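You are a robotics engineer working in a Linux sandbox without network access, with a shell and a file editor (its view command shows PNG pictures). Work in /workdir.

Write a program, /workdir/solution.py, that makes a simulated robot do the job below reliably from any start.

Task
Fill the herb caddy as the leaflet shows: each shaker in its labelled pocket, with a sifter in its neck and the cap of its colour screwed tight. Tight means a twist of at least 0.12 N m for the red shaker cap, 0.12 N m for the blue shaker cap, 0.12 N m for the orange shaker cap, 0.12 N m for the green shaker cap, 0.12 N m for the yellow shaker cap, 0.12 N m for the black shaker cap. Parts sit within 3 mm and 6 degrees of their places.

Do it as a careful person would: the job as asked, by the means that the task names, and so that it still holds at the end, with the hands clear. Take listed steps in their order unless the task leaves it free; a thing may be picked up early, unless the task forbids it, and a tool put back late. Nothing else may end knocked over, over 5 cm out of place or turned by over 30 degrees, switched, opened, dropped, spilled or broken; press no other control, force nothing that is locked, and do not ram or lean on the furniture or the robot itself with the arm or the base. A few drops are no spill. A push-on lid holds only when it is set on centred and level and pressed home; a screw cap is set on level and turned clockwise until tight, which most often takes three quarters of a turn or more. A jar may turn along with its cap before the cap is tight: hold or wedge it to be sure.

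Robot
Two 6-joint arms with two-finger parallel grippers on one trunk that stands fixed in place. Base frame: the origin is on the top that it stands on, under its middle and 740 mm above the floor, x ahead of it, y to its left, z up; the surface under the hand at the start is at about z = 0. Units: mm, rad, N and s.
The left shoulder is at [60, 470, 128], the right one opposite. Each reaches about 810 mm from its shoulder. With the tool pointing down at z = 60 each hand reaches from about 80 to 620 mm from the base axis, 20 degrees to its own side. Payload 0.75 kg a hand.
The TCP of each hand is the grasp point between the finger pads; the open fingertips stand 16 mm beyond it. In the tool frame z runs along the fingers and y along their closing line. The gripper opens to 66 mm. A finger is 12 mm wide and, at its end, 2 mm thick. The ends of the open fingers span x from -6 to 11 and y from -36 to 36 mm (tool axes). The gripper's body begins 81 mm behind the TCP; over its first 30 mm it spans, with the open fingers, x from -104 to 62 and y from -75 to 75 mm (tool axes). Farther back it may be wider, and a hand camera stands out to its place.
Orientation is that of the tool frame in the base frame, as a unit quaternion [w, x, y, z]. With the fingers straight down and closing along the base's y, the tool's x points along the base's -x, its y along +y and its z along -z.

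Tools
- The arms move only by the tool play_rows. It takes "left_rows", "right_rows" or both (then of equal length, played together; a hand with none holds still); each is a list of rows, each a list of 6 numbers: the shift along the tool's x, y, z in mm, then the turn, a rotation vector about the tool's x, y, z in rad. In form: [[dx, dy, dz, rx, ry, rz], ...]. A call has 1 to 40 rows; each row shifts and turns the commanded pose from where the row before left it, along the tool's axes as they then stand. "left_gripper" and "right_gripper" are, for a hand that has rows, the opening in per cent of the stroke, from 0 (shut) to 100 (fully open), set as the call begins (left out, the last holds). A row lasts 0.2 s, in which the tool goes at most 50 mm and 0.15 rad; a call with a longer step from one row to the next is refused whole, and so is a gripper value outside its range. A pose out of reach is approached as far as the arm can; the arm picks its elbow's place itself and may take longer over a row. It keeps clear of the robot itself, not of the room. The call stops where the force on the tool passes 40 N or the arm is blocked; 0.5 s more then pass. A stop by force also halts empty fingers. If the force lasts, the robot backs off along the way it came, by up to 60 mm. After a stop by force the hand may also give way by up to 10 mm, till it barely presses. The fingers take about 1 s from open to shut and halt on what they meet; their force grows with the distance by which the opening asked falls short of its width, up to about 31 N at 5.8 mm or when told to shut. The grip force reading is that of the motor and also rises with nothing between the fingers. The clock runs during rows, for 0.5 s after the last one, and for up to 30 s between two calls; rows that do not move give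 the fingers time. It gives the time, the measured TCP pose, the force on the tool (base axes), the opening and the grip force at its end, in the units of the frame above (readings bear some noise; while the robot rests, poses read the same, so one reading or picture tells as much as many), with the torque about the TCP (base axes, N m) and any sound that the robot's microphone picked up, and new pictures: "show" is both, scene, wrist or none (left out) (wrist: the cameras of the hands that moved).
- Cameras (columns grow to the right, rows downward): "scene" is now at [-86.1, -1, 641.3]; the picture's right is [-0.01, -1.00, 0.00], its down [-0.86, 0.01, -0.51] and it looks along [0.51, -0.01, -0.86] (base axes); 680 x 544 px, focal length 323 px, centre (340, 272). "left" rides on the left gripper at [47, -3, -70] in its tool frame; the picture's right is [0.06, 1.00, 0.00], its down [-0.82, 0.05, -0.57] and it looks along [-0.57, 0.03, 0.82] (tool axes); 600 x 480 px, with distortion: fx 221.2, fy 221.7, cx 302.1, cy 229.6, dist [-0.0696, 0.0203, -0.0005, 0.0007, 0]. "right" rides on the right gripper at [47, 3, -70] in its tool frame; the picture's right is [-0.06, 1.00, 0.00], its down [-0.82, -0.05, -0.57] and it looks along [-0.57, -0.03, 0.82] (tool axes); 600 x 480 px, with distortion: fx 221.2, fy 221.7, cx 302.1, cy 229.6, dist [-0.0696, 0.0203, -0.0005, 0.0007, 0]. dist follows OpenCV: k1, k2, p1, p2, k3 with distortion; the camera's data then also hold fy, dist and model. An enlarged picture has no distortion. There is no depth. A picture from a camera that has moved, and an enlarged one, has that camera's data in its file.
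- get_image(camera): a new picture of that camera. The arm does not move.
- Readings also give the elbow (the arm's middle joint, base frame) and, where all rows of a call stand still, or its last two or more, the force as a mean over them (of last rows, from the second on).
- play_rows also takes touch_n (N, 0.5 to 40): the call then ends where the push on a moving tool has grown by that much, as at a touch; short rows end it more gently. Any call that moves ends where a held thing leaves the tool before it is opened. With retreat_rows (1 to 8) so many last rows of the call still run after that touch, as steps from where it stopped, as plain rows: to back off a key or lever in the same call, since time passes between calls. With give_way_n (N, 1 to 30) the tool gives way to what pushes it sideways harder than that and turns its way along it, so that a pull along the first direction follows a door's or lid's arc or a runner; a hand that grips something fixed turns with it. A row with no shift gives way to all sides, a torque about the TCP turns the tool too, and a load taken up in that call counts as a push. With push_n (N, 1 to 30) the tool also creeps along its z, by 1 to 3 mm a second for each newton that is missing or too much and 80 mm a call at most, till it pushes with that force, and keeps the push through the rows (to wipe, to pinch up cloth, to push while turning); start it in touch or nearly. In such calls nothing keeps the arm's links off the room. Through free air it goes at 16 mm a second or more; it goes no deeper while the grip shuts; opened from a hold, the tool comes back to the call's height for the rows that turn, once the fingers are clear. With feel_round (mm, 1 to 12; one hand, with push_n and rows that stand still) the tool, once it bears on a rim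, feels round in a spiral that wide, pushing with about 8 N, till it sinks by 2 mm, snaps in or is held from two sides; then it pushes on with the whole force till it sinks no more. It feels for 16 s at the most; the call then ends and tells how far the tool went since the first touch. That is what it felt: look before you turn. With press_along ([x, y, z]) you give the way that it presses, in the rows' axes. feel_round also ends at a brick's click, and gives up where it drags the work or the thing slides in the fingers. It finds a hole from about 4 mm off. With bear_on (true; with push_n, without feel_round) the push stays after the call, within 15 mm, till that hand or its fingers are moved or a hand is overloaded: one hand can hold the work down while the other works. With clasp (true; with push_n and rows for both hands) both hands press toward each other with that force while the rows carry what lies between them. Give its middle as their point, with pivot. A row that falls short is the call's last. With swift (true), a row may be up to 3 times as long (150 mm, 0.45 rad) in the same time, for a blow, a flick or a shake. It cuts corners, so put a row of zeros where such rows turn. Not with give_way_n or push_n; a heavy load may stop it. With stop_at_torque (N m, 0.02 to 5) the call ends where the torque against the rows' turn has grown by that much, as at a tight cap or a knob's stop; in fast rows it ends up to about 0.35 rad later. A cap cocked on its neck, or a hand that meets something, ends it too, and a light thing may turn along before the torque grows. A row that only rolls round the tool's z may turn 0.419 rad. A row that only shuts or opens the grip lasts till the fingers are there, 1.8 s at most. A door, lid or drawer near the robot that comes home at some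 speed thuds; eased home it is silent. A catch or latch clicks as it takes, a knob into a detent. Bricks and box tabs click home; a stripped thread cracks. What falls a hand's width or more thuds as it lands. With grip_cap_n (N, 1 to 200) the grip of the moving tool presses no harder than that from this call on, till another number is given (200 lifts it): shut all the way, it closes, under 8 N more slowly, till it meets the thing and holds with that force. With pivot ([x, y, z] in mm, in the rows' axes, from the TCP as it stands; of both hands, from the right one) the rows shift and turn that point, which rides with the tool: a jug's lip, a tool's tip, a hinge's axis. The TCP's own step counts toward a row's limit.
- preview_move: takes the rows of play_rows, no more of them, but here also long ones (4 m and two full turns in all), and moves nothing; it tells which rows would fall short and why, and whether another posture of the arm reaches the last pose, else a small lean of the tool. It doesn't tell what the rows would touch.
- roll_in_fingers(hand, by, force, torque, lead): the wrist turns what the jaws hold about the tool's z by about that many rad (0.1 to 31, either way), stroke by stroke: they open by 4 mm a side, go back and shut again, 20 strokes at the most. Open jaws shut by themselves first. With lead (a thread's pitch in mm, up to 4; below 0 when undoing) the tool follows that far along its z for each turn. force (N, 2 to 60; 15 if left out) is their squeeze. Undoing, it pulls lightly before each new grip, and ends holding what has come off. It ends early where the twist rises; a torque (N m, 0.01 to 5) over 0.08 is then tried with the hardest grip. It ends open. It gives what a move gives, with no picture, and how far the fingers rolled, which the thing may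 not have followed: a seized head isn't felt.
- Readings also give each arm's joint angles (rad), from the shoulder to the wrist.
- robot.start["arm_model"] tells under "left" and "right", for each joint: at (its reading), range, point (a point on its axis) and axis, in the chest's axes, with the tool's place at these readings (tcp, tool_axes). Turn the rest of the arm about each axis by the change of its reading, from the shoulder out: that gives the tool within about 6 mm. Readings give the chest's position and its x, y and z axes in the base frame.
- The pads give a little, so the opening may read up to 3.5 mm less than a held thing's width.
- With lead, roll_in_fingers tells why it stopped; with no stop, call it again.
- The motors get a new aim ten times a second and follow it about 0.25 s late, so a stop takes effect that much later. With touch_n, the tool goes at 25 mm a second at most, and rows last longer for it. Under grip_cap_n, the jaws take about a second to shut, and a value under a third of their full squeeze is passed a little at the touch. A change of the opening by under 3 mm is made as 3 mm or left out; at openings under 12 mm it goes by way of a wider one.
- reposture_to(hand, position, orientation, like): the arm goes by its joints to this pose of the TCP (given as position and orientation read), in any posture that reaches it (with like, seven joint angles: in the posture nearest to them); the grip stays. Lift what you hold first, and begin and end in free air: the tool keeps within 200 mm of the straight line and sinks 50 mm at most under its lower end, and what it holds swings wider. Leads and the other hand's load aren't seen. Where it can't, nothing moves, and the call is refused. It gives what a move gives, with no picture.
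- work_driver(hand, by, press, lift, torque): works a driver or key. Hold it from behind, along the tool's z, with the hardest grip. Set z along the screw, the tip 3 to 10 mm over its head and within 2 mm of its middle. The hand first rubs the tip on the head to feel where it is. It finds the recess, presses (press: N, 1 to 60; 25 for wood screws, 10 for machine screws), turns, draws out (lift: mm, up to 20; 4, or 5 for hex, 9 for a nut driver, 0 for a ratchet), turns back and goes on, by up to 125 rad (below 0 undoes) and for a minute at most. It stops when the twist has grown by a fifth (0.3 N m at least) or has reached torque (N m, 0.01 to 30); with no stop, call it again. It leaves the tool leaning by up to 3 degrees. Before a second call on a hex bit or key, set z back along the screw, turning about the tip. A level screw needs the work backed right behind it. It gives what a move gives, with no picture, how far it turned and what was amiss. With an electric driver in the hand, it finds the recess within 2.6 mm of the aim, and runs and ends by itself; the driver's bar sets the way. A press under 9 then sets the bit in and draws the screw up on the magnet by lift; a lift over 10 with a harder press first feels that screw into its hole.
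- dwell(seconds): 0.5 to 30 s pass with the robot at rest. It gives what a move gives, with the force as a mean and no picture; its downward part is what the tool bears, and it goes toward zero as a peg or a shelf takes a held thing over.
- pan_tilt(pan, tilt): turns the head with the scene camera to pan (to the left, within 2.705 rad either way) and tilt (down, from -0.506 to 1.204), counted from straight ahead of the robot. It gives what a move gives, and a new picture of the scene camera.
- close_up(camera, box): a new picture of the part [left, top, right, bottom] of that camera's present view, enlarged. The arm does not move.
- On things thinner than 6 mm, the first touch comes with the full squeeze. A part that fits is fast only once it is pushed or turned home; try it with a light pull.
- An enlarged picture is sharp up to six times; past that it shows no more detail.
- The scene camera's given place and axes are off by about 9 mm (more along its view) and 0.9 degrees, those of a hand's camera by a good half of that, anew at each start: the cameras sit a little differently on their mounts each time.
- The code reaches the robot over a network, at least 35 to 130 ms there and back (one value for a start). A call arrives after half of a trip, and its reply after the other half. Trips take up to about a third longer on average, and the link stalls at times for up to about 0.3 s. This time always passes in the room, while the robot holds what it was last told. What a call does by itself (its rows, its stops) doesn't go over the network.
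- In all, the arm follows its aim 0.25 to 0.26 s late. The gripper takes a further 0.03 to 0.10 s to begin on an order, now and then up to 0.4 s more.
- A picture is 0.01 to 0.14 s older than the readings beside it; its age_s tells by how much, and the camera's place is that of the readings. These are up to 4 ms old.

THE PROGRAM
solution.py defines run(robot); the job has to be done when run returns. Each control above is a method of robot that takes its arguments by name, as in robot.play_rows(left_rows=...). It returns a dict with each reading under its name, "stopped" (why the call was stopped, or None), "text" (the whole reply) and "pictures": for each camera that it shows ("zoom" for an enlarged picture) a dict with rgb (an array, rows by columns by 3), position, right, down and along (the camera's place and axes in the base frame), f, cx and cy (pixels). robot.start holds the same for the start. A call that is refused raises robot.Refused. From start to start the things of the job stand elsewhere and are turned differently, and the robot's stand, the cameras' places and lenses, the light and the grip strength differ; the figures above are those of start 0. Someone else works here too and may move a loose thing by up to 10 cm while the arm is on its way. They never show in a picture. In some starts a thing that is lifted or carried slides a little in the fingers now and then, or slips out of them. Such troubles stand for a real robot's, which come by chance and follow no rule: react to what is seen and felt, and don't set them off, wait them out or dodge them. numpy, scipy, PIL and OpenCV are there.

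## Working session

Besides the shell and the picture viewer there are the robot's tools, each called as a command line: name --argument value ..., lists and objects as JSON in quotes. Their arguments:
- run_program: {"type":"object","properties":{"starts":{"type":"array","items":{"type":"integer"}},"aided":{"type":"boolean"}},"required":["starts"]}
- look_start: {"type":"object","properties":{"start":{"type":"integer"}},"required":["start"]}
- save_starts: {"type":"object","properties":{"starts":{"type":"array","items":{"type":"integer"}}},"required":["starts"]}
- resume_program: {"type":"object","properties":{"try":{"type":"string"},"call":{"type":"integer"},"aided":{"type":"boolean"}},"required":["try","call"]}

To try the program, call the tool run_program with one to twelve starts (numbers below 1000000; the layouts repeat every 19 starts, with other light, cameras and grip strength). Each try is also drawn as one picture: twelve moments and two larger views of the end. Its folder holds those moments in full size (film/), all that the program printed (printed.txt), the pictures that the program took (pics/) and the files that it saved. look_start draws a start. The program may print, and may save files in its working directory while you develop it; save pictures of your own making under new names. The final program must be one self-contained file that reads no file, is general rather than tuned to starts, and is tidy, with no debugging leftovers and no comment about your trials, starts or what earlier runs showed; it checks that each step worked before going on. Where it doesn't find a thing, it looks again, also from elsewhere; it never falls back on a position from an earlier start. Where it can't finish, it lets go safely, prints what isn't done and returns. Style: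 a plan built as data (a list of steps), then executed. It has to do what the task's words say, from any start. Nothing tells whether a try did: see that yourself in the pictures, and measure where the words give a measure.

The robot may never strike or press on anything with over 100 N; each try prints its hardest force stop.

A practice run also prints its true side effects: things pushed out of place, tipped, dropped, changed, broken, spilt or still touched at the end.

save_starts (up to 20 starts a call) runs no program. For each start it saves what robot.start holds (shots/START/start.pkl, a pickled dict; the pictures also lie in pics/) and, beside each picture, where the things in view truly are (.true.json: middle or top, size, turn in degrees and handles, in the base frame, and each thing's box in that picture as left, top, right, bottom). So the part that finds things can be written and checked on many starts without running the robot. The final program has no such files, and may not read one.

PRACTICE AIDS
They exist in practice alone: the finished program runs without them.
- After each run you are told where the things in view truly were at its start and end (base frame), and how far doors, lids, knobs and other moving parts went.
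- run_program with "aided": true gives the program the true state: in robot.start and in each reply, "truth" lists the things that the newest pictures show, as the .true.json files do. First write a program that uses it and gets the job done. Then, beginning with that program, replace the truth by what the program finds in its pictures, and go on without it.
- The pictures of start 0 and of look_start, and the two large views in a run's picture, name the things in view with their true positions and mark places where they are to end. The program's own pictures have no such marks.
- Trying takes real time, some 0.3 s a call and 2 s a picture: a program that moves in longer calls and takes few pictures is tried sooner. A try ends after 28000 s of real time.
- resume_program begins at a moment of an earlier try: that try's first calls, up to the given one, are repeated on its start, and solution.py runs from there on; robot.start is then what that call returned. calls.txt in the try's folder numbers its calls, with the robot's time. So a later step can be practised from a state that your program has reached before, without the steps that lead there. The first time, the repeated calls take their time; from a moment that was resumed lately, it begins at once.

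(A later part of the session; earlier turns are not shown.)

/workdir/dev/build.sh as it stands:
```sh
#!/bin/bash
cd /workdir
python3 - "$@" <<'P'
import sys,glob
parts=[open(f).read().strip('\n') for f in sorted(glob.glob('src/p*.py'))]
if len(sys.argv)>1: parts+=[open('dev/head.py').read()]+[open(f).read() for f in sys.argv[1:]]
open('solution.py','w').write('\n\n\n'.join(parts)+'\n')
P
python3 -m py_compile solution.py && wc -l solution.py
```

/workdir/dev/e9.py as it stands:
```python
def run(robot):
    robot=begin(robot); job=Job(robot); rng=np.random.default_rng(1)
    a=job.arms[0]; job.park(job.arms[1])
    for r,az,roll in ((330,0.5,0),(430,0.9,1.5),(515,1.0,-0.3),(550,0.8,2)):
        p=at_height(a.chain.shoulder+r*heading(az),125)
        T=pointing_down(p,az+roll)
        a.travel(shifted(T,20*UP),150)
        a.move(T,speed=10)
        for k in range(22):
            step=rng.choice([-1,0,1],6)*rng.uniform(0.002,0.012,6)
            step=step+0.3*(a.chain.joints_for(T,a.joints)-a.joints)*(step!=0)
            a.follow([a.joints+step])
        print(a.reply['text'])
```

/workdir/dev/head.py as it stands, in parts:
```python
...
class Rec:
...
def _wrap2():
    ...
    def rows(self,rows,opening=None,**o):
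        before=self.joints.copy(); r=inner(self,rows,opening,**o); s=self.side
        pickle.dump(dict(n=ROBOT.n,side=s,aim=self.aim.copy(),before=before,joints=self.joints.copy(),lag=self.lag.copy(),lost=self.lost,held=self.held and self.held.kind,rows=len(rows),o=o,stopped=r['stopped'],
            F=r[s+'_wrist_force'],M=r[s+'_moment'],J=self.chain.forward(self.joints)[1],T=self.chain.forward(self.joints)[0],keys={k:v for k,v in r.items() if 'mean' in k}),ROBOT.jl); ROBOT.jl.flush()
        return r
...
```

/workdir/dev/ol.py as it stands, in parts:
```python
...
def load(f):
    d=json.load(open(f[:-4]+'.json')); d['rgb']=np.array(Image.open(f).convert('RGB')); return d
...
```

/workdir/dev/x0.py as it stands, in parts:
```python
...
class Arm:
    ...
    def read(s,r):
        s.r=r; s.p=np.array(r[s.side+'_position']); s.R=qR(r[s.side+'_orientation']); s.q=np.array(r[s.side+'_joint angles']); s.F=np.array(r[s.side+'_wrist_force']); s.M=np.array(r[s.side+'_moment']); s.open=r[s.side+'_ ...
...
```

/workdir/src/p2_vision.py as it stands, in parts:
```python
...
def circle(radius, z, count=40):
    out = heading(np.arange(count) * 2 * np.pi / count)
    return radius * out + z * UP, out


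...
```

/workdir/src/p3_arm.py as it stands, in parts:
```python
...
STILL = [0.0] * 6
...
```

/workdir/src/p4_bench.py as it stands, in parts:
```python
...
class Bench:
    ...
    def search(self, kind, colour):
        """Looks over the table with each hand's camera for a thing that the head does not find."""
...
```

```bash
cd /workdir && cat > dev/j1.py <<'E'
import sys,pickle,numpy as np,cv2
np.set_printoptions(precision=2,suppress=True,linewidth=170)
def loadj(d):
    L=[]; f=open(d+'/joints.pkl','rb')
    while True:
        try: L.append(pickle.load(f))
        except EOFError: return L
def panel(x,y,col,W=270,H=230,title=''):
    im=np.full((H,W,3),255,'u1'); x0,x1,y0,y1=min(x),max(x),min(y),max(y)
    P=lambda a,b:(int(10+(a-x0)/(x1-x0+1e-9)*(W-20)),int(H-20-(b-y0)/(y1-y0+1e-9)*(H-40)))
    cv2.line(im,P(0,y0),P(0,y1),(200,200,200)); cv2.line(im,P(x0,0),P(x1,0),(200,200,200))
    for a,b,c in zip(x,y,col): cv2.circle(im,P(a,b),2,c,-1)
    cv2.putText(im,'%s x %.2f..%.2f y %.1f..%.1f'%(title,x0,x1,y0,y1),(2,12),0,.38,(0,0,0)); cv2.rectangle(im,(0,0),(W-1,H-1),(0,0,0))
    return im
def data(d,side='right'):
    L=[l for l in loadj(d) if l['side']==side]
    tau=np.array([l['J'].T@np.r_[np.array(l['F'])/1000,np.zeros(3)]+l['J'][3:].T@l['M'] for l in L])
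    e=np.array([l['aim']-l['joints'] for l in L])*1000; mv=np.array([l['joints']-l['before'] for l in L])*1000
    r=np.array([np.hypot(*(l['T'][:2,3]-[60,-470 if side=='right' else 470])) for l in L])
    return L,tau,e,mv,r
if __name__=='__main__':
  R=[]
  for d in sys.argv[1:]:
    L,tau,e,mv,r=data(d)
    R.append(np.hstack([panel(tau[:,j],e[:,j],[(0,0,255) if m>.8 else (255,0,0) if m<-.8 else (0,160,0) for m in mv[:,j]],title='j%d'%j) for j in range(6)]))
  cv2.imwrite('pics/m.png',np.vstack(R))
E
python3 dev/j1.py runs/022_start*
```

```text
(no output)
```

View /workdir/pics/m.png

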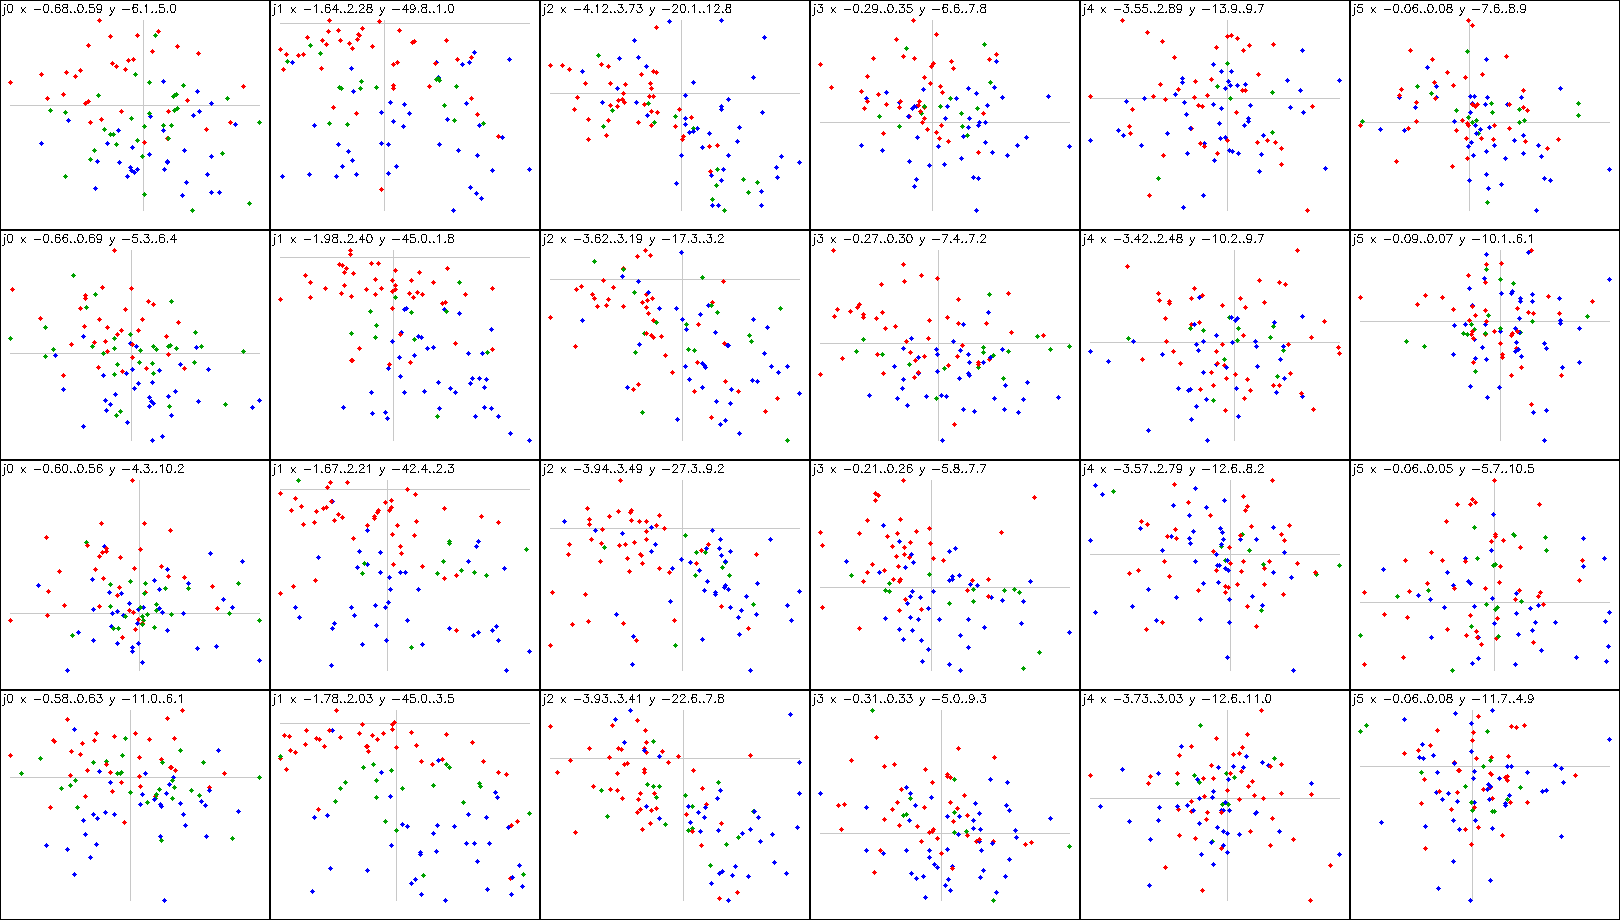

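```bash
cd /workdir && cat > dev/j2.py <<'E'
from j1 import *
np.set_printoptions(precision=1,suppress=True,linewidth=200,formatter={'float':lambda x:'%5.1f'%x})
L,tau,e,mv,r=data(sys.argv[1])
for i in range(int(sys.argv[2]),int(sys.argv[3])):
    l=L[i]; print(l['n'],'da',(l['aim']-L[i-1]['aim'])*1000,'mv',mv[i],'e',e[i],'F',np.array(l['F']),l['M'])
E
python3 dev/j2.py runs/022_start6 49 74
```

```text
54 da [122.2 297.5 -563.2  23.3 249.0 1797.9] mv [121.0 281.8 -565.2  16.6 253.5 1798.0] e [  1.4  -4.0  -4.5   3.6   0.8   0.5] F [  0.7   0.8   3.0] [-0.19, 0.06, -0.02]
55 da [ -5.2   4.0  60.3  -2.6 -62.2  -7.7] mv [ -3.9   4.9  61.0   1.2 -64.3  -2.1] e [ -0.0  -4.8  -5.2  -0.2   2.9  -5.1] F [  0.7   2.0   3.2] [-0.16, 0.06, -0.05]
56 da [ -5.8  11.2  -4.1   1.2   0.2  -8.5] mv [ -6.1  13.1  -0.2   0.8   1.5 -14.3] e [  0.3  -6.7  -9.1   0.3   1.5   0.8] F [ -3.5  -6.1   0.5] [0.02, -0.01, -0.01]
57 da [ 12.3 -34.4  16.4  -6.7  14.4   0.3] mv [ 11.0  -9.6  12.5  -4.3  17.9   0.5] e [  1.6 -31.5  -5.2  -2.1  -2.0   0.5] F [  8.1  11.0   1.7] [-0.08, 0.17, 0.04]
58 da [ -0.9 -11.7 -12.1  -8.2   7.4  13.2] mv [ -0.9  -7.7  -5.3  -6.0   5.0   3.2] e [  1.6 -35.5 -12.0  -4.4   0.3  10.5] F [  0.9   0.9  -3.7] [0.16, -0.05, 0.0]
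59 da [ -0.9  35.7 -12.2   0.1  -1.8  -6.9] mv [  0.2   7.7 -12.0  -5.2   0.7   5.0] e [  0.5  -7.6 -12.1   0.9  -2.2  -1.3] F [ -6.4  -9.9  -3.6] [0.15, -0.06, 0.0]
60 da [-10.6 -12.8  -4.3  10.5 -14.6   5.0] mv [ -9.4  -0.9  -2.4   9.9 -16.8   3.4] e [ -0.8 -19.5 -14.1   1.5   0.0   0.3] F [  1.5   2.3  -0.2] [-0.19, 0.05, -0.01]
61 da [ 15.6  -0.9  19.2  -1.2   0.5  -3.8] mv [ 14.5   2.4   3.6   0.5   1.3  -0.8] e [  0.4 -22.8   1.6  -0.1  -0.7  -2.8] F [  4.3   7.9   3.0] [-0.12, 0.04, 0.06]
62 da [-14.9 -17.0 -18.7  11.7   1.3   0.3] mv [-14.4  -1.8 -10.6  11.1   4.0  -4.3] e [ -0.1 -38.0  -6.4   0.5  -3.5   1.8] F [  0.0  -0.3  -4.6] [0.09, -0.16, 0.01]
63 da [ 10.4  -9.6   2.2   8.2 -13.5   1.5] mv [  6.7  -5.3  -3.8   6.3  -5.8   0.0] e [  3.6 -42.4  -0.4   2.4 -11.2   3.3] F [  0.4   1.0  -3.3] [-0.15, 0.0, 0.0]
64 da [ -2.6  39.4  -3.8   6.2  22.4  15.6] mv [ -0.8   7.6   0.9   5.7  12.1  15.3] e [  1.8 -10.7  -5.1   2.9  -1.0   3.6] F [ -5.1  -7.8  -1.1] [0.1, -0.13, 0.02]
65 da [ 12.9 -34.5   0.9  -3.4  -2.5  -1.4] mv [ 11.3  -8.8   4.1   1.1  -3.9   1.2] e [  3.3 -36.4  -8.4  -1.6   0.4   1.0] F [  5.0   7.4  -0.9] [-0.03, 0.07, -0.01]
66 da [-15.4  -5.1   4.1 -12.6  -3.9 -15.0] mv [-12.8  -5.1  -3.7 -10.8   4.7 -10.2] e [  0.7 -36.5  -0.5  -3.4  -8.2  -3.7] F [  6.0   9.4   1.1] [-0.07, 0.09, -0.05]
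67 da [-10.6  37.1  12.4  -1.2   0.4  -8.1] mv [-10.9   8.2  12.5  -2.0  -6.7  -9.1] e [  1.0  -7.6  -0.6  -2.6  -1.1  -2.7] F [  0.5   2.2   2.4] [-0.08, 0.06, -0.01]
68 da [ -6.5 -33.3   4.7  -9.0   6.3  -6.3] mv [ -4.5  -5.4   6.9 -11.3   6.8  -3.8] e [ -1.0 -35.6  -2.9  -0.2  -1.7  -5.3] F [  6.1   8.7  -0.4] [0.2, -0.07, -0.01]
69 da [  3.1  -7.5   6.7  11.8 -15.8   4.8] mv [ -0.1 -10.5   7.0  10.9 -12.0  -0.1] e [  2.2 -32.5  -3.2   0.6  -5.6  -0.4] F [  7.6  11.0   2.1] [-0.18, 0.08, 0.0]
70 da [ -3.6  -4.8  -4.1  -0.9 -10.3  -0.1] mv [ -0.5  -9.6   5.5   0.6 -18.7  -0.6] e [ -0.9 -27.7 -12.8  -0.9   2.9   0.1] F [  6.5   9.9   1.4] [-0.05, 0.1, -0.01]
71 da [  2.8   9.0 -16.8  12.7   3.9 -10.1] mv [  0.4   1.6 -16.8  12.6   8.5  -5.3] e [  1.5 -20.3 -12.9  -0.8  -1.8  -4.7] F [ -1.0  -1.3  -2.2] [0.01, -0.08, -0.04]
72 da [ 17.1  31.2  18.6   5.4  -8.1  16.3] mv [ 16.6  13.0  12.6   3.3 -11.1   3.3] e [  2.0  -2.1  -6.9   1.3   1.1   8.4] F [  1.2   1.5   3.1] [-0.18, 0.04, 0.02]
73 da [  5.6 -34.9   4.1  -3.0  -0.2   4.7] mv [  7.4   0.0  -1.8  -2.5   8.3  16.6] e [  0.2 -37.1  -1.0   0.8  -7.4  -3.6] F [  5.1   8.0  -0.4] [-0.12, 0.13, 0.01]
74 da [ -0.5  17.1 -26.5 -19.5   8.3  -9.0] mv [ -0.1  -0.3 -23.5 -16.5   8.8  -9.6] e [ -0.2 -19.7  -4.0  -2.2  -7.8  -2.9] F [ -1.3  -2.4  -1.3] [-0.07, 0.11, 0.03]
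75 da [ -0.1  -0.3  -0.3   1.5  -5.8  -3.1] mv [ -0.3   0.2  -2.0   0.4  -1.0  -0.3] e [ -0.1 -20.2  -2.3  -1.1 -12.6  -5.7] F [ -4.2  -6.6  -3.0] [-0.01, 0.05, 0.02]
76 da [  6.1  24.2  -9.0   0.4   9.5  17.7] mv [  6.6  12.2  -6.8  -2.6   1.3  14.9] e [ -0.6  -8.3  -4.5   1.8  -4.3  -3.0] F [ -2.1  -5.6   0.0] [-0.11, 0.16, 0.01]
77 da [-18.0   5.3   2.3   5.1   1.3   4.2] mv [-14.8   8.5  -0.7   3.0   2.6   0.2] e [ -3.7 -11.5  -1.5   3.9  -5.7   1.1] F [ -0.8  -1.3   1.3] [-0.15, 0.03, 0.03]
78 da [-197.3 172.5 -370.4 -14.7 199.9 -2314.0] mv [-198.4 169.1 -355.3 -14.2 186.6 -2311.2] e [ -2.6  -8.1 -16.6   3.3   7.7  -1.7] F [  5.6   5.7   2.9] [-0.16, 0.09, -0.02]
```

```bash
cd /workdir && cat > dev/j3.py <<'E'
from j1 import *
X=[[] for _ in range(6)]; Y=[[] for _ in range(6)]; C=[[] for _ in range(6)]
cols=[(0,0,255),(255,0,0),(0,160,0),(0,0,0)]
for k,d in enumerate(sys.argv[1:]):
    L,tau,e,mv,r=data(d)
    small=np.abs(mv).max(1)<40
    A=np.c_[np.ones(len(r)),(r-450)/100]
    out=[]
    for j in range(6):
        s=np.sign(mv[:,j]); use=small&(abs(mv[:,j])>4)
        c=np.linalg.lstsq(np.c_[A,s][use],e[use,j],rcond=None)[0]; res=(e[:,j]-np.c_[A,s]@c)[use]
        out.append('%5.1f %5.1f db%4.1f sd%3.1f'%(*c,res.std()))
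        X[j]+=list((e[:,j]+mv[:,j]-A@c[:2])[small]); Y[j]+=list(mv[small,j]); C[j]+=[cols[k]]*small.sum()
    print(' | '.join(out))
P=[panel(X[j],Y[j],C[j],500,400,'j%d'%j) for j in range(6)]
cv2.imwrite('pics/m.png',np.vstack([np.hstack(P[:3]),np.hstack(P[3:])]))
E
python3 dev/j3.py runs/022_start*
```

```text
 -0.6  -1.1 db 2.0 sd1.4 | -19.8  -6.7 db11.7 sd4.4 |  -4.5   4.1 db 3.8 sd6.3 |   1.0  -0.2 db 1.8 sd2.4 |  -1.2  -1.8 db 1.3 sd4.6 |  -0.1  -0.7 db 1.3 sd2.4
 -0.2  -0.1 db 2.2 sd1.6 | -18.6  -4.8 db11.8 sd4.2 |  -6.8  -0.5 db 1.9 sd4.3 |  -0.6  -0.5 db 2.5 sd1.7 |  -1.1  -1.0 db 1.2 sd4.1 |  -0.6   0.1 db 1.0 sd2.7
  1.2  -1.1 db 1.1 sd2.1 | -17.4  -3.1 db11.9 sd4.3 |  -9.2  -2.1 db 3.9 sd6.9 |   0.3   0.4 db 2.4 sd2.1 |  -0.0  -0.6 db-0.2 sd4.2 |   1.1  -2.6 db 1.4 sd3.0
 -0.2   0.7 db 2.0 sd2.5 | -19.3  -5.1 db12.4 sd4.0 |  -7.8   3.0 db 3.3 sd5.9 |   0.3  -1.0 db 1.7 sd2.3 |  -0.5  -2.3 db 0.8 sd4.2 |  -1.9  -0.1 db 1.1 sd3.5
```

View /workdir/pics/m.png

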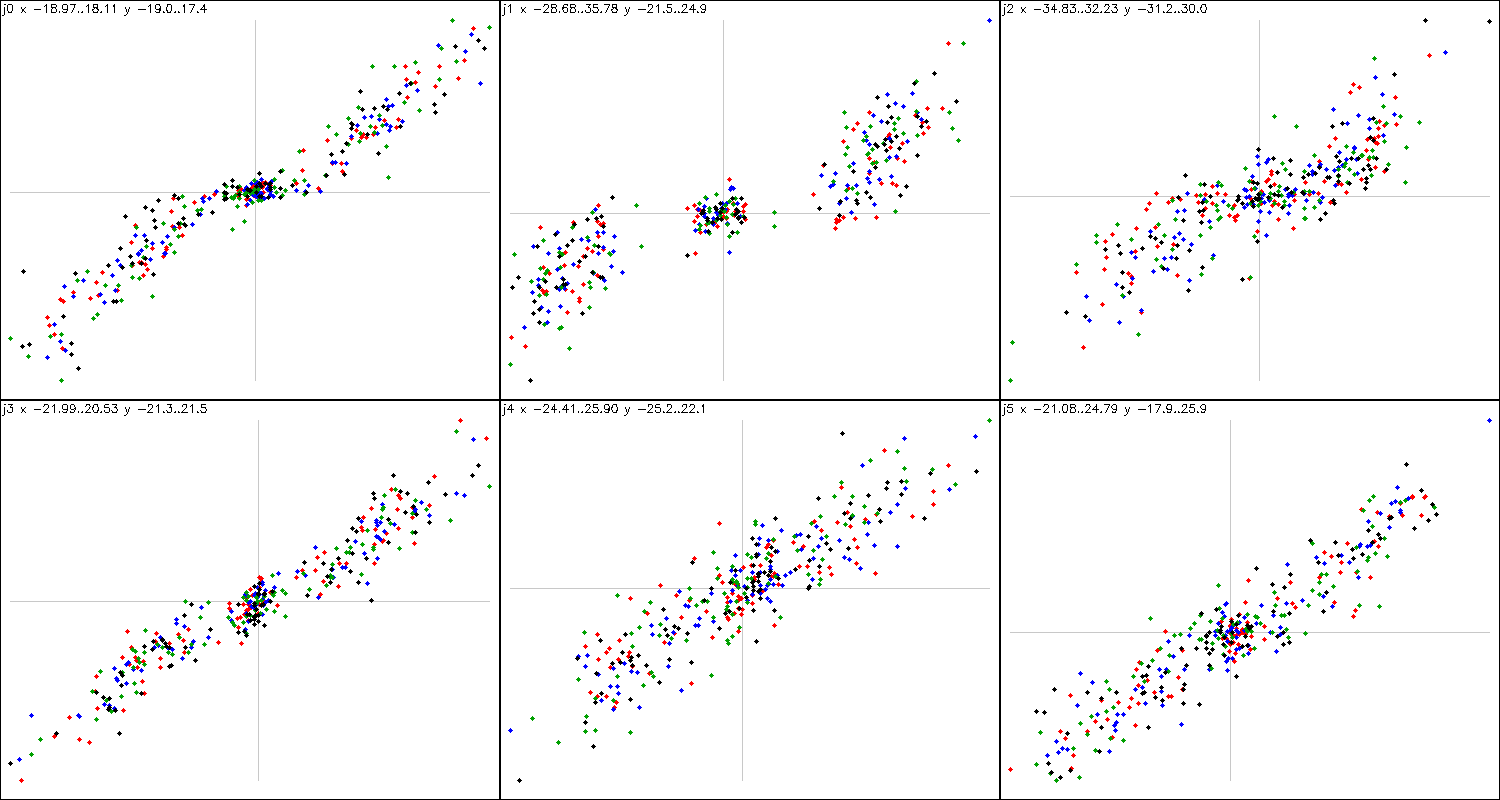

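```bash
cd /workdir && cat > dev/j4.py <<'E'
from j1 import *
R=[];D=[]
for k,d in enumerate(sys.argv[1:]):
    L,tau,e,mv,r=data(d)
    small=np.abs(mv).max(1)<40
    lagp=np.array([l['lag'] for l in L])*1000
    pull=e+mv
    A=np.c_[np.ones(len(r)),(r-450)/100]
    base=np.array([[0,0],[-19,-5],[-7,0],[0,0],[0,0],[0,0.]])
    pull=pull-A@base.T
    F=np.array([l['F'] for l in L]); M=np.array([l['M'] for l in L])
    for i in np.where(small)[0]: D.append(np.r_[pull[i],mv[i],e[i]-(A@base.T)[i],(e[i-1]-(A@base.T)[i-1]),mv[i-1].clip(-15,15),tau[i],r[i]])
D=np.array(D); pull,mv,e,ep,mp,tau=[D[:,6*i:6*i+6] for i in range(6)]
db=np.array([2.5,13,6,3,3,2.5])
dz=np.sign(pull)*np.maximum(abs(pull)-db,0)
for j in range(6):
    for name,X in (('own',dz[:,[j]]),('own2',np.c_[dz[:,j],pull[:,j]]),('all',np.c_[dz,pull]),('all+prev',np.c_[dz,pull,ep,mp])):
        X=np.c_[X,np.ones(len(X))]
        c=np.linalg.lstsq(X,mv[:,j],rcond=None)[0]; print(j,name,'sd %.2f'%(mv[:,j]-X@c).std(),c)
res=mv-dz; print(np.corrcoef(res.T))
E
python3 dev/j4.py runs/022_start*
```

```text
0 own sd 1.91 [1.01 0.05]
0 own2 sd 1.91 [0.91 0.08 0.06]
0 all sd 1.87 [ 0.85 -0.02 -0.   -0.11  0.01  0.07  0.14  0.01  0.01  0.11  0.01 -0.07  0.07]
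0 all+prev sd 1.76 [ 0.86 -0.01 -0.04 -0.07  0.04 -0.01  0.13 -0.    0.03  0.09 -0.01  0.   -0.2   0.01 -0.   -0.05  0.01 -0.08  0.02 -0.01 -0.02  0.02 -0.02  0.    0.06]
1 own sd 3.43 [ 0.9  -0.08]
1 own2 sd 3.31 [ 0.51  0.17 -0.02]
1 all sd 3.21 [ 0.15  0.52  0.07  0.67 -0.18  0.19 -0.13  0.17 -0.03 -0.49  0.12 -0.14 -0.08]
1 all+prev sd 3.10 [ 0.08  0.54  0.    0.71 -0.16  0.15 -0.07  0.16  0.01 -0.52  0.09 -0.11 -0.11 -0.01  0.12 -0.11  0.14 -0.02  0.03  0.04 -0.07  0.05 -0.05 -0.04 -0.07]
2 own sd 4.77 [ 0.92 -0.11]
2 own2 sd 4.70 [ 0.57  0.24 -0.2 ]
2 all sd 4.56 [ 0.04  0.18  0.54  0.08  0.13 -0.14  0.04 -0.04  0.26 -0.   -0.04  0.12 -0.18]
2 all+prev sd 4.38 [ 0.16  0.1   0.57  0.09  0.13 -0.17 -0.04 -0.02  0.25 -0.02 -0.06  0.15  0.02  0.04 -0.15  0.1  -0.07 -0.07  0.03 -0.02  0.1  -0.07  0.07 -0.04 -0.13]
3 own sd 2.14 [ 1.05 -0.26]
3 own2 sd 2.08 [ 0.52  0.4  -0.26]
3 all sd 2.04 [-0.1   0.04 -0.03  0.51 -0.19 -0.12  0.1  -0.02  0.02  0.41  0.13  0.07 -0.28]
3 all+prev sd 2.02 [-0.05  0.05 -0.03  0.54 -0.19 -0.1   0.06 -0.02  0.02  0.39  0.12  0.05  0.02  0.    0.02  0.05  0.02 -0.01  0.02 -0.01 -0.   -0.    0.    0.01 -0.3 ]
4 own sd 3.80 [0.95 0.48]
4 own2 sd 3.70 [0.25 0.55 0.44]
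4 all sd 3.65 [-0.06 -0.04 -0.13  0.04  0.31 -0.14  0.03 -0.01  0.07 -0.04  0.51  0.12  0.44]
4 all+prev sd 3.53 [-0.18 -0.02 -0.2  -0.03  0.32 -0.12  0.12 -0.02  0.1   0.03  0.51  0.1  -0.04  0.05  0.13 -0.06 -0.02  0.   -0.03 -0.08 -0.04  0.05 -0.01  0.01  0.37]
5 own sd 2.94 [1.01 0.14]
5 own2 sd 2.88 [0.44 0.46 0.17]
5 all sd 2.84 [-0.07 -0.02 -0.02 -0.37 -0.04  0.41  0.07  0.02  0.01  0.28  0.05  0.48  0.19]
5 all+prev sd 2.71 [-0.04 -0.02 -0.02 -0.33  0.02  0.32  0.05  0.02  0.01  0.25  0.02  0.56 -0.32 -0.02 -0.06 -0.19 -0.01 -0.03  0.02  0.    0.01  0.03 -0.02  0.03  0.22]
[[ 1.   -0.03  0.01 -0.39  0.04  0.5 ]
 [-0.03  1.   -0.53 -0.04  0.49 -0.09]
 [ 0.01 -0.53  1.    0.02 -0.69  0.  ]
 [-0.39 -0.04  0.02  1.    0.04 -0.36]
 [ 0.04  0.49 -0.69  0.04  1.    0.06]
 [ 0.5  -0.09  0.   -0.36  0.06  1.  ]]
```

```bash
cd /workdir && cat > dev/j5.py <<'E'
from j1 import *
import re
d=sys.argv[1]
L,tau,e,mv,r=data(d)
q={int(l.split()[0]):float(re.search(r'q7 (\S+)',l).group(1)) for l in open(d+'/moves.txt')}
print(np.array([(l['joints'][5]-q[l['n']])*1000 for l in L[5:60]]))
# residual mapped to cartesian
db=np.array([2.5,13,6,3,3,2.5]); base=np.array([[0,0],[-19,-5],[-7,0],[0,0],[0,0],[0,0.]])
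C=[]
for d in sys.argv[1:]:
    L,tau,e,mv,r=data(d)
    pull=e+mv-np.c_[np.ones(len(r)),(r-450)/100]@base.T
    res=mv-np.sign(pull)*np.maximum(abs(pull)-db,0)
    for l,x,m,rr in zip(L,res,mv,r):
        if abs(m).max()<40:
            c=l['J']@x/1000; az=np.arctan2(l['T'][1,3]+470,l['T'][0,3]-60); R=np.array([[np.cos(az),np.sin(az),0],[-np.sin(az),np.cos(az),0],[0,0,1]])
            C.append(np.r_[R@c[:3],R@c[3:]*1000,rr])
C=np.array(C)
for lo in (300,400,490,535): s=(C[:,6]>lo)&(C[:,6]<lo+(45 if lo>450 else 60)); print(lo,C[s,:6].std(0),s.sum())
print(np.corrcoef(C[:,:6].T))
E
python3 dev/j5.py runs/022_start*
```

```text
[ 2.08  0.64 -2.4  -1.79 -0.74  0.36 -1.88 -1.86  1.86  0.4   0.26 -0.4  -1.16 -0.06  0.79  0.45 -0.94 -2.04  0.42 -0.2   0.56 -1.54 -2.03  0.54 -1.67  1.67  0.75 -0.1
  0.66 -0.51  1.19  0.53 -0.49 -1.25 -0.77  1.48  1.25 -0.03 -0.03 -1.58 -0.82 -0.65  0.94  0.87 -0.55 -1.09  0.3  -1.06 -0.68 -0.28 -0.2  -0.07 -0.86  0.36  0.98]
300 [0.81 0.64 1.23 2.12 3.94 2.66] 91
400 [0.73 0.75 0.99 1.93 3.69 2.36] 88
490 [0.75 0.84 1.38 2.14 4.61 2.68] 88
535 [0.79 0.9  2.1  2.16 5.44 2.55] 88
[[ 1.   -0.09  0.41 -0.05 -0.61  0.05]
 [-0.09  1.    0.01  0.13  0.06  0.27]
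 [ 0.41  0.01  1.    0.03 -0.78 -0.11]
 [-0.05  0.13  0.03  1.    0.03 -0.  ]
 [-0.61  0.06 -0.78  0.03  1.    0.02]
 [ 0.05  0.27 -0.11 -0.    0.02  1.  ]]
```

```bash
cd /workdir && sed -i "s/keys={k:v for k,v in r.items() if 'mean' in k})/raw=np.array(r[s+'_joint angles'])[JOINTS],read=read_pose(r,s),Traw=self.chain.forward(np.array(r[s+'_joint angles'])[JOINTS])[0],elbow=r[s+'_elbow'])/" dev/head.py && python3 - <<'E'
s=open('dev/e9.py').read()
s=s.replace("        print(a.reply['text'])","        for k in range(3): a.rows([STILL])")
open('dev/e9.py','w').write(s)
E
dev/build.sh dev/e9.py
```

```text
1644 solution.py
```

run_program --starts '[6,3]' --aided true

```text
start 6: the program ran to its end; ended at 127 s after 113 calls; force stops 0; side effects: none; picture: runs/023_start6/film.png
truly, at the start (base frame, mm): bamboo herb caddy middle [352.0, -29.0, 17.0], turned 178.0 degrees; garlic shaker middle [431.0, 326.0, 41.0], turned -92.0 degrees; white sifter middle [285.0, 317.0, 11.0], turned -87.0 degrees; oregano shaker middle [435.0, 254.0, 41.0], turned -83.0 degrees; white sifter middle [289.0, 245.0, 11.0], turned -87.0 degrees; salt shaker middle [439.0, 182.0, 41.0], turned -79.0 degrees; white sifter middle [294.0, 173.0, 11.0], turned -87.0 degrees; chilli shaker middle [449.0, -226.0, 41.0], turned -93.0 degrees; white sifter middle [303.0, -232.0, 11.0], turned -88.0 degrees; pepper shaker middle [452.0, -298.0, 41.0], turned -84.0 degrees; white sifter middle [306.0, -303.0, 11.0], turned -88.0 degrees; seasoning shaker middle [454.0, -370.0, 41.0], turned -80.0 degrees; white sifter middle [288.0, -362.0, 11.0], turned 40.0 degrees; red shaker cap middle [358.0, 321.0, 15.0], turned -87.0 degrees; blue shaker cap middle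 [362.0, 249.0, 15.0], turned -87.0 degrees; orange shaker cap middle [367.0, 178.0, 15.0], turned -87.0 degrees
truly, at the end (base frame, mm): bamboo herb caddy middle [352.0, -29.0, 17.0], turned 178.0 degrees; garlic shaker middle [431.0, 326.0, 41.0], turned -92.0 degrees; white sifter middle [285.0, 317.0, 11.0], turned -87.0 degrees; oregano shaker middle [435.0, 254.0, 41.0], turned -83.0 degrees; white sifter middle [289.0, 245.0, 11.0], turned -87.0 degrees; salt shaker middle [439.0, 182.0, 41.0], turned -79.0 degrees; white sifter middle [294.0, 173.0, 11.0], turned -87.0 degrees; chilli shaker middle [449.0, -226.0, 41.0], turned -93.0 degrees; white sifter middle [303.0, -232.0, 11.0], turned -88.0 degrees; pepper shaker middle [452.0, -298.0, 41.0], turned -84.0 degrees; white sifter middle [306.0, -303.0, 11.0], turned -88.0 degrees; seasoning shaker middle [454.0, -370.0, 41.0], turned -80.0 degrees; white sifter middle [288.0, -362.0, 11.0], turned 40.0 degrees; red shaker cap middle [358.0, 321.0, 15.0], turned -87.0 degrees; blue shaker cap middle [362.0, 249.0, 15.0], turned -87.0 degrees; orange shaker cap middle [367.0, 178.0, 15.0], turned -87.0 degrees

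start 3: the program ran to its end; ended at 123 s after 113 calls; force stops 0; side effects: none; picture: runs/023_start3/film.png
truly, at the start (base frame, mm): bamboo herb caddy middle [358.0, -83.0, 17.0], turned 158.0 degrees; garlic shaker middle [456.0, 301.0, 41.0], turned -95.0 degrees; white sifter middle [310.0, 302.0, 11.0], turned -90.0 degrees; oregano shaker middle [456.0, 229.0, 41.0], turned -86.0 degrees; white sifter middle [310.0, 230.0, 11.0], turned -90.0 degrees; salt shaker middle [455.0, 157.0, 41.0], turned -82.0 degrees; white sifter middle [309.0, 158.0, 11.0], turned -90.0 degrees; chilli shaker middle [456.0, -284.0, 41.0], turned -97.0 degrees; white sifter middle [310.0, -280.0, 11.0], turned -92.0 degrees; pepper shaker middle [454.0, -356.0, 41.0], turned -88.0 degrees; white sifter middle [308.0, -352.0, 11.0], turned -92.0 degrees; seasoning shaker middle [452.0, -428.0, 41.0], turned -84.0 degrees; white sifter middle [210.0, -376.0, 7.0], turned -145.0 degrees; red shaker cap middle [383.0, 302.0, 15.0], turned -90.0 degrees; blue shaker cap middle [383.0, 230.0, 15.0], turned -90.0 degrees; orange shaker cap middle [382.0, 158.0, 15.0], turned -90.0 degrees
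truly, at the end (base frame, mm): bamboo herb caddy middle [358.0, -83.0, 17.0], turned 158.0 degrees; garlic shaker middle [456.0, 301.0, 41.0], turned -95.0 degrees; white sifter middle [310.0, 302.0, 11.0], turned -90.0 degrees; oregano shaker middle [456.0, 229.0, 41.0], turned -86.0 degrees; white sifter middle [310.0, 230.0, 11.0], turned -90.0 degrees; salt shaker middle [455.0, 157.0, 41.0], turned -82.0 degrees; white sifter middle [309.0, 158.0, 11.0], turned -90.0 degrees; chilli shaker middle [456.0, -284.0, 41.0], turned -97.0 degrees; white sifter middle [310.0, -280.0, 11.0], turned -92.0 degrees; pepper shaker middle [454.0, -356.0, 41.0], turned -88.0 degrees; white sifter middle [308.0, -352.0, 11.0], turned -92.0 degrees; seasoning shaker middle [452.0, -428.0, 41.0], turned -84.0 degrees; white sifter middle [210.0, -376.0, 7.0], turned -145.0 degrees; red shaker cap middle [383.0, 302.0, 15.0], turned -90.0 degrees; blue shaker cap middle [383.0, 230.0, 15.0], turned -90.0 degrees; orange shaker cap middle [382.0, 158.0, 15.0], turned -90.0 degrees
```

```bash
cd /workdir; cat > dev/j6.py <<'E'
from j1 import *
from scipy.spatial.transform import Rotation as Ro
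np.set_printoptions(precision=1,suppress=True,linewidth=200,formatter={'float':lambda x:'%5.1f'%x})
db=np.array([2.5,13,6,3,3,2.5]); base=np.array([[0,0],[-19,-5],[-7,0],[0,0],[0,0],[0,0.]])
for d in sys.argv[1:]:
    L,tau,e,mv,r=data(d)
    raw=np.array([l['raw'] for l in L])*1000; ik=np.array([l['joints'] for l in L])*1000; aim=np.array([l['aim'] for l in L])*1000
    D=np.array([np.r_[l['read'][:3,3]-l['Traw'][:3,3],Ro.from_matrix(l['read'][:3,:3]@l['Traw'][:3,:3].T).as_rotvec()*1000] for l in L])
    small=np.r_[False,np.abs(np.diff(ik,axis=0)).max(1)<40]
    print('read-FK diff sd',np.diff(D,axis=0)[small[1:]].std(0)/1.41,'mean',D.mean(0))
    for name,q in (('ik',ik),('raw',raw)):
        m=np.r_[np.zeros((1,6)),np.diff(q,axis=0)]
        pull=aim-q+m-np.c_[np.ones(len(r)),(r-450)/100]@base.T-(ik-q)[small].mean(0)
        res=(m-np.sign(pull)*np.maximum(abs(pull)-db,0))[small]
        print(name,res.std(0)); print(np.corrcoef(res.T)[[0,0,3,1,1,2],[3,5,5,2,4,4]]*10)
    for i in range(48,60): print(L[i]['n'],(aim[i]-aim[i-1]),raw[i]-raw[i-1],ik[i]-ik[i-1],aim[i]-raw[i],D[i])
E
python3 dev/j6.py runs/023_start*
```

```text
read-FK diff sd [  0.3   0.2   0.4   1.0   1.0   1.0] mean [  0.1   0.2   0.1  -0.0  -0.4   0.0]
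ik [  1.4   3.2   4.1   1.9   3.6   2.7]
[ -3.9   4.0  -4.1  -4.4   5.3  -7.5]
raw [  1.5   2.9   3.6   1.7   3.0   2.7]
[ -4.0   3.2  -3.3  -3.6   4.1  -7.1]
53 [ -1.2  10.7   8.3   3.5 -10.5  11.1] [  0.0  10.0   0.0   1.0  -4.0   5.0] [ -0.3   9.7  -1.0   2.7  -3.6   5.4] [ -0.8  -2.6  -8.4   3.1  -3.3   4.3] [  0.3   0.3   0.7   2.8  -0.7  -0.7]
54 [ -6.3 -14.0  12.8  -2.2   4.0  10.0] [ -4.0   0.0   7.0   0.0   0.0  12.0] [ -2.0   0.0   8.3  -0.5   0.0  13.4] [ -3.1 -16.6  -2.6   0.9   0.6   2.3] [ -0.5   0.5   0.4   1.5  -0.2   0.0]
55 [ -9.4  20.4  -5.5  10.8  13.4  -1.8] [ -7.0   5.0   1.0   6.0   9.0   3.0] [ -9.0   7.6  -0.6   5.0  11.1   2.3] [ -5.5  -1.3  -9.2   5.7   5.1  -2.4] [  0.3  -0.1  -0.3  -1.6   1.0  -1.0]
56 [ -2.1 -12.8   9.3 -17.0  -2.8 -10.7] [ -3.0   0.0   0.0 -13.0   2.0  -7.0] [ -1.3  -0.4   0.8 -13.2  -0.1  -6.8] [ -4.6 -14.1   0.2   1.7   0.3  -6.2] [ -0.1   0.5  -0.4  -0.3  -0.2   0.5]
57 [  0.0   0.0   0.0   0.0   0.0   0.0] [  0.0   0.0   0.0   0.0   0.0   0.0] [ -0.3  -0.4   1.0  -0.0  -0.6  -0.3] [ -4.6 -14.1   0.2   1.7   0.3  -6.2] [ -0.1   0.3  -0.5  -0.3  -0.2   0.5]
58 [  0.0   0.0   0.0   0.0   0.0   0.0] [  0.0   0.0   0.0   0.0   1.0  -1.0] [ -0.1   0.9  -0.2   0.7   3.7  -2.2] [ -4.6 -14.1   0.2   1.7  -0.7  -5.2] [ -0.5  -0.1  -0.8  -2.5   2.5   1.4]
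59 [  0.0   0.0   0.0   0.0   0.0   0.0] [  0.0   0.0   0.0   0.0   0.0   0.0] [  0.0   0.0   0.0   0.0   0.0   0.0] [ -4.6 -14.1   0.2   1.7  -0.7  -5.2] [ -0.5  -0.1  -0.8  -2.5   2.5   1.4]
60 [119.9 302.2 -565.4  27.1 248.2 1797.5] [110.0 292.0 -558.0  30.0 247.0 1787.0] [109.4 290.7 -561.1  29.6 246.6 1786.6] [  5.3  -3.9  -7.2  -1.2   0.5   5.3] [  0.2   0.3   0.7   1.1  -0.8   1.3]
61 [  2.0   2.3  60.3  -8.7 -63.7   2.2] [  2.0   3.0  57.0  -4.0 -62.0   3.0] [  2.6   3.4  58.5  -5.6 -62.7   5.2] [  5.3  -4.5  -3.9  -5.9  -1.1   4.5] [  0.1   0.2   0.0  -0.7  -1.5  -0.1]
62 [-10.6  12.1  -5.5   3.7   3.3 -15.2] [ -2.0  14.0   0.0  -3.0   0.0 -12.0] [ -2.8  14.6  -0.0  -2.5   2.2 -11.5] [ -3.3  -6.5  -9.5   0.8   2.2   1.3] [  0.1  -0.3  -0.3  -2.8   0.5  -1.4]
63 [ 13.4 -34.3  17.2  -8.8  13.3   1.5] [ 10.0  -2.0   6.0  -7.0  16.0   2.0] [ 10.6  -2.7   5.8  -6.7  14.6   0.3] [  0.1 -38.7   1.8  -1.0  -0.5   0.8] [ -0.0   0.2   0.2  -0.6  -0.5   0.9]
64 [ -0.7 -10.2  -9.1  -8.4   5.7  12.9] [  0.0 -14.0   1.0  -9.0   5.0  16.0] [ -0.3 -13.8   2.7  -8.6   2.9  17.3] [ -0.6 -34.9  -8.3  -0.5   0.1  -2.3] [  0.1   0.2  -0.4  -0.2  -0.3  -0.7]
read-FK diff sd [  0.3   0.2   0.3   1.1   1.0   1.0] mean [ -0.1   0.0   0.0  -0.2   0.1   0.1]
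ik [  2.1   4.4   5.4   1.9   3.9   2.8]
[ -4.6   5.3  -2.5  -6.2   4.9  -7.3]
raw [  2.3   4.5   5.4   1.9   4.1   2.6]
[ -4.3   5.5  -2.6  -6.1   4.9  -7.0]
53 [ -0.1  11.0   5.6   3.0  -9.5  13.3] [  0.0   9.0  -1.0   3.0   0.0   5.0] [  0.2   8.0   0.5   2.1  -1.5   6.0] [  0.1  -3.5  -7.5   2.6  -7.8   3.4] [ -0.1   0.1   0.2   0.5  -0.3   0.4]
54 [ -6.6 -13.8  15.9  -2.7   5.6   9.9] [ -2.0   0.0  10.0   0.0  -2.0  11.0] [ -2.8   0.3  10.3  -0.4  -2.3  12.6] [ -4.6 -17.4  -1.6  -0.1  -0.2   2.2] [  0.2  -0.2  -0.0  -0.0  -0.4  -1.9]
55 [-10.0  19.1  -5.3  11.2  10.5  -1.6] [ -9.0   5.0   2.0   4.0   9.0   5.0] [ -8.3   5.2   1.7   3.7   8.8   3.3] [ -5.5  -3.3  -8.9   7.1   1.3  -4.4] [  0.2   0.0  -0.0   0.0  -0.8   0.5]
56 [ -2.2 -13.3  11.9 -17.3  -3.8 -10.7] [ -7.0   0.0   5.0  -7.0   0.0 -12.0] [ -7.2  -0.5   6.9  -6.1  -1.9 -13.7] [ -0.7 -16.6  -2.0  -3.2  -2.5  -3.2] [ -0.0  -0.0  -0.3   1.1  -0.4   1.8]
57 [  0.0   0.0   0.0   0.0   0.0   0.0] [  0.0   0.0   2.0   0.0  -2.0   0.0] [  0.1   1.1  -1.2  -0.6   2.1   0.3] [ -0.7 -16.6  -4.0  -3.2  -0.5  -3.2] [  0.1   0.0   0.2  -0.8   0.3   1.7]
58 [  0.0   0.0   0.0   0.0   0.0   0.0] [  0.0   0.0   0.0   0.0   0.0   0.0] [ -0.1  -0.2   0.4  -0.0  -0.1  -0.1] [ -0.7 -16.6  -4.0  -3.2  -0.5  -3.2] [  0.1  -0.1   0.2  -0.8   0.3   1.7]
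59 [  0.0   0.0   0.0   0.0   0.0   0.0] [  0.0   0.0   0.0   0.0   0.0   0.0] [  0.0  -0.4   0.9  -0.0  -0.5   0.0] [ -0.7 -16.6  -4.0  -3.2  -0.5  -3.2] [ -0.0  -0.2   0.1  -0.8   0.3   1.7]
60 [119.9 299.2 -566.7  25.6 248.4 1797.4] [117.0 283.0 -555.0  21.0 244.0 1789.0] [116.9 283.0 -556.2  21.2 242.6 1788.4] [  2.2  -0.4 -15.6   1.4   4.0   5.2] [  0.3   0.2   0.4   1.4  -1.1   2.1]
61 [ -2.6   4.2  56.8  -5.7 -60.6   1.7] [  0.0   7.0  47.0  -2.0 -57.0   7.0] [  0.7   7.2  50.0  -2.8 -57.6  10.8] [ -0.4  -3.2  -5.9  -2.3   0.4  -0.0] [ -0.1  -0.1  -0.6  -1.2  -0.3  -1.0]
62 [ -6.8  11.8  -5.3   2.0   1.8 -13.2] [ -5.0  18.0   0.0   0.0   1.0 -13.0] [ -4.7  15.4   1.0   0.4   0.9 -13.0] [ -2.2  -9.4 -11.2  -0.3   1.1  -0.2] [ -0.4  -0.1   0.5   0.5  -1.0  -0.8]
63 [ 12.4 -33.9  17.8  -6.0  13.1   1.9] [  7.0  -7.0   5.0  -3.0  11.0   0.0] [  6.9  -5.3   4.3  -4.3  11.8   0.8] [  3.2 -36.3   1.7  -3.4   3.2   1.7] [ -0.1  -0.3  -0.2  -1.7  -1.1  -1.7]
64 [ -2.8 -10.9  -3.4  -7.8   5.3  11.7] [  0.0  -9.0   2.0  -9.0  14.0   9.0] [  0.5  -8.6  -1.7  -7.8  16.4   9.0] [  0.5 -38.2  -3.8  -2.1  -5.5   4.4] [ -0.3   0.2   0.7  -0.3  -0.6  -1.4]
```

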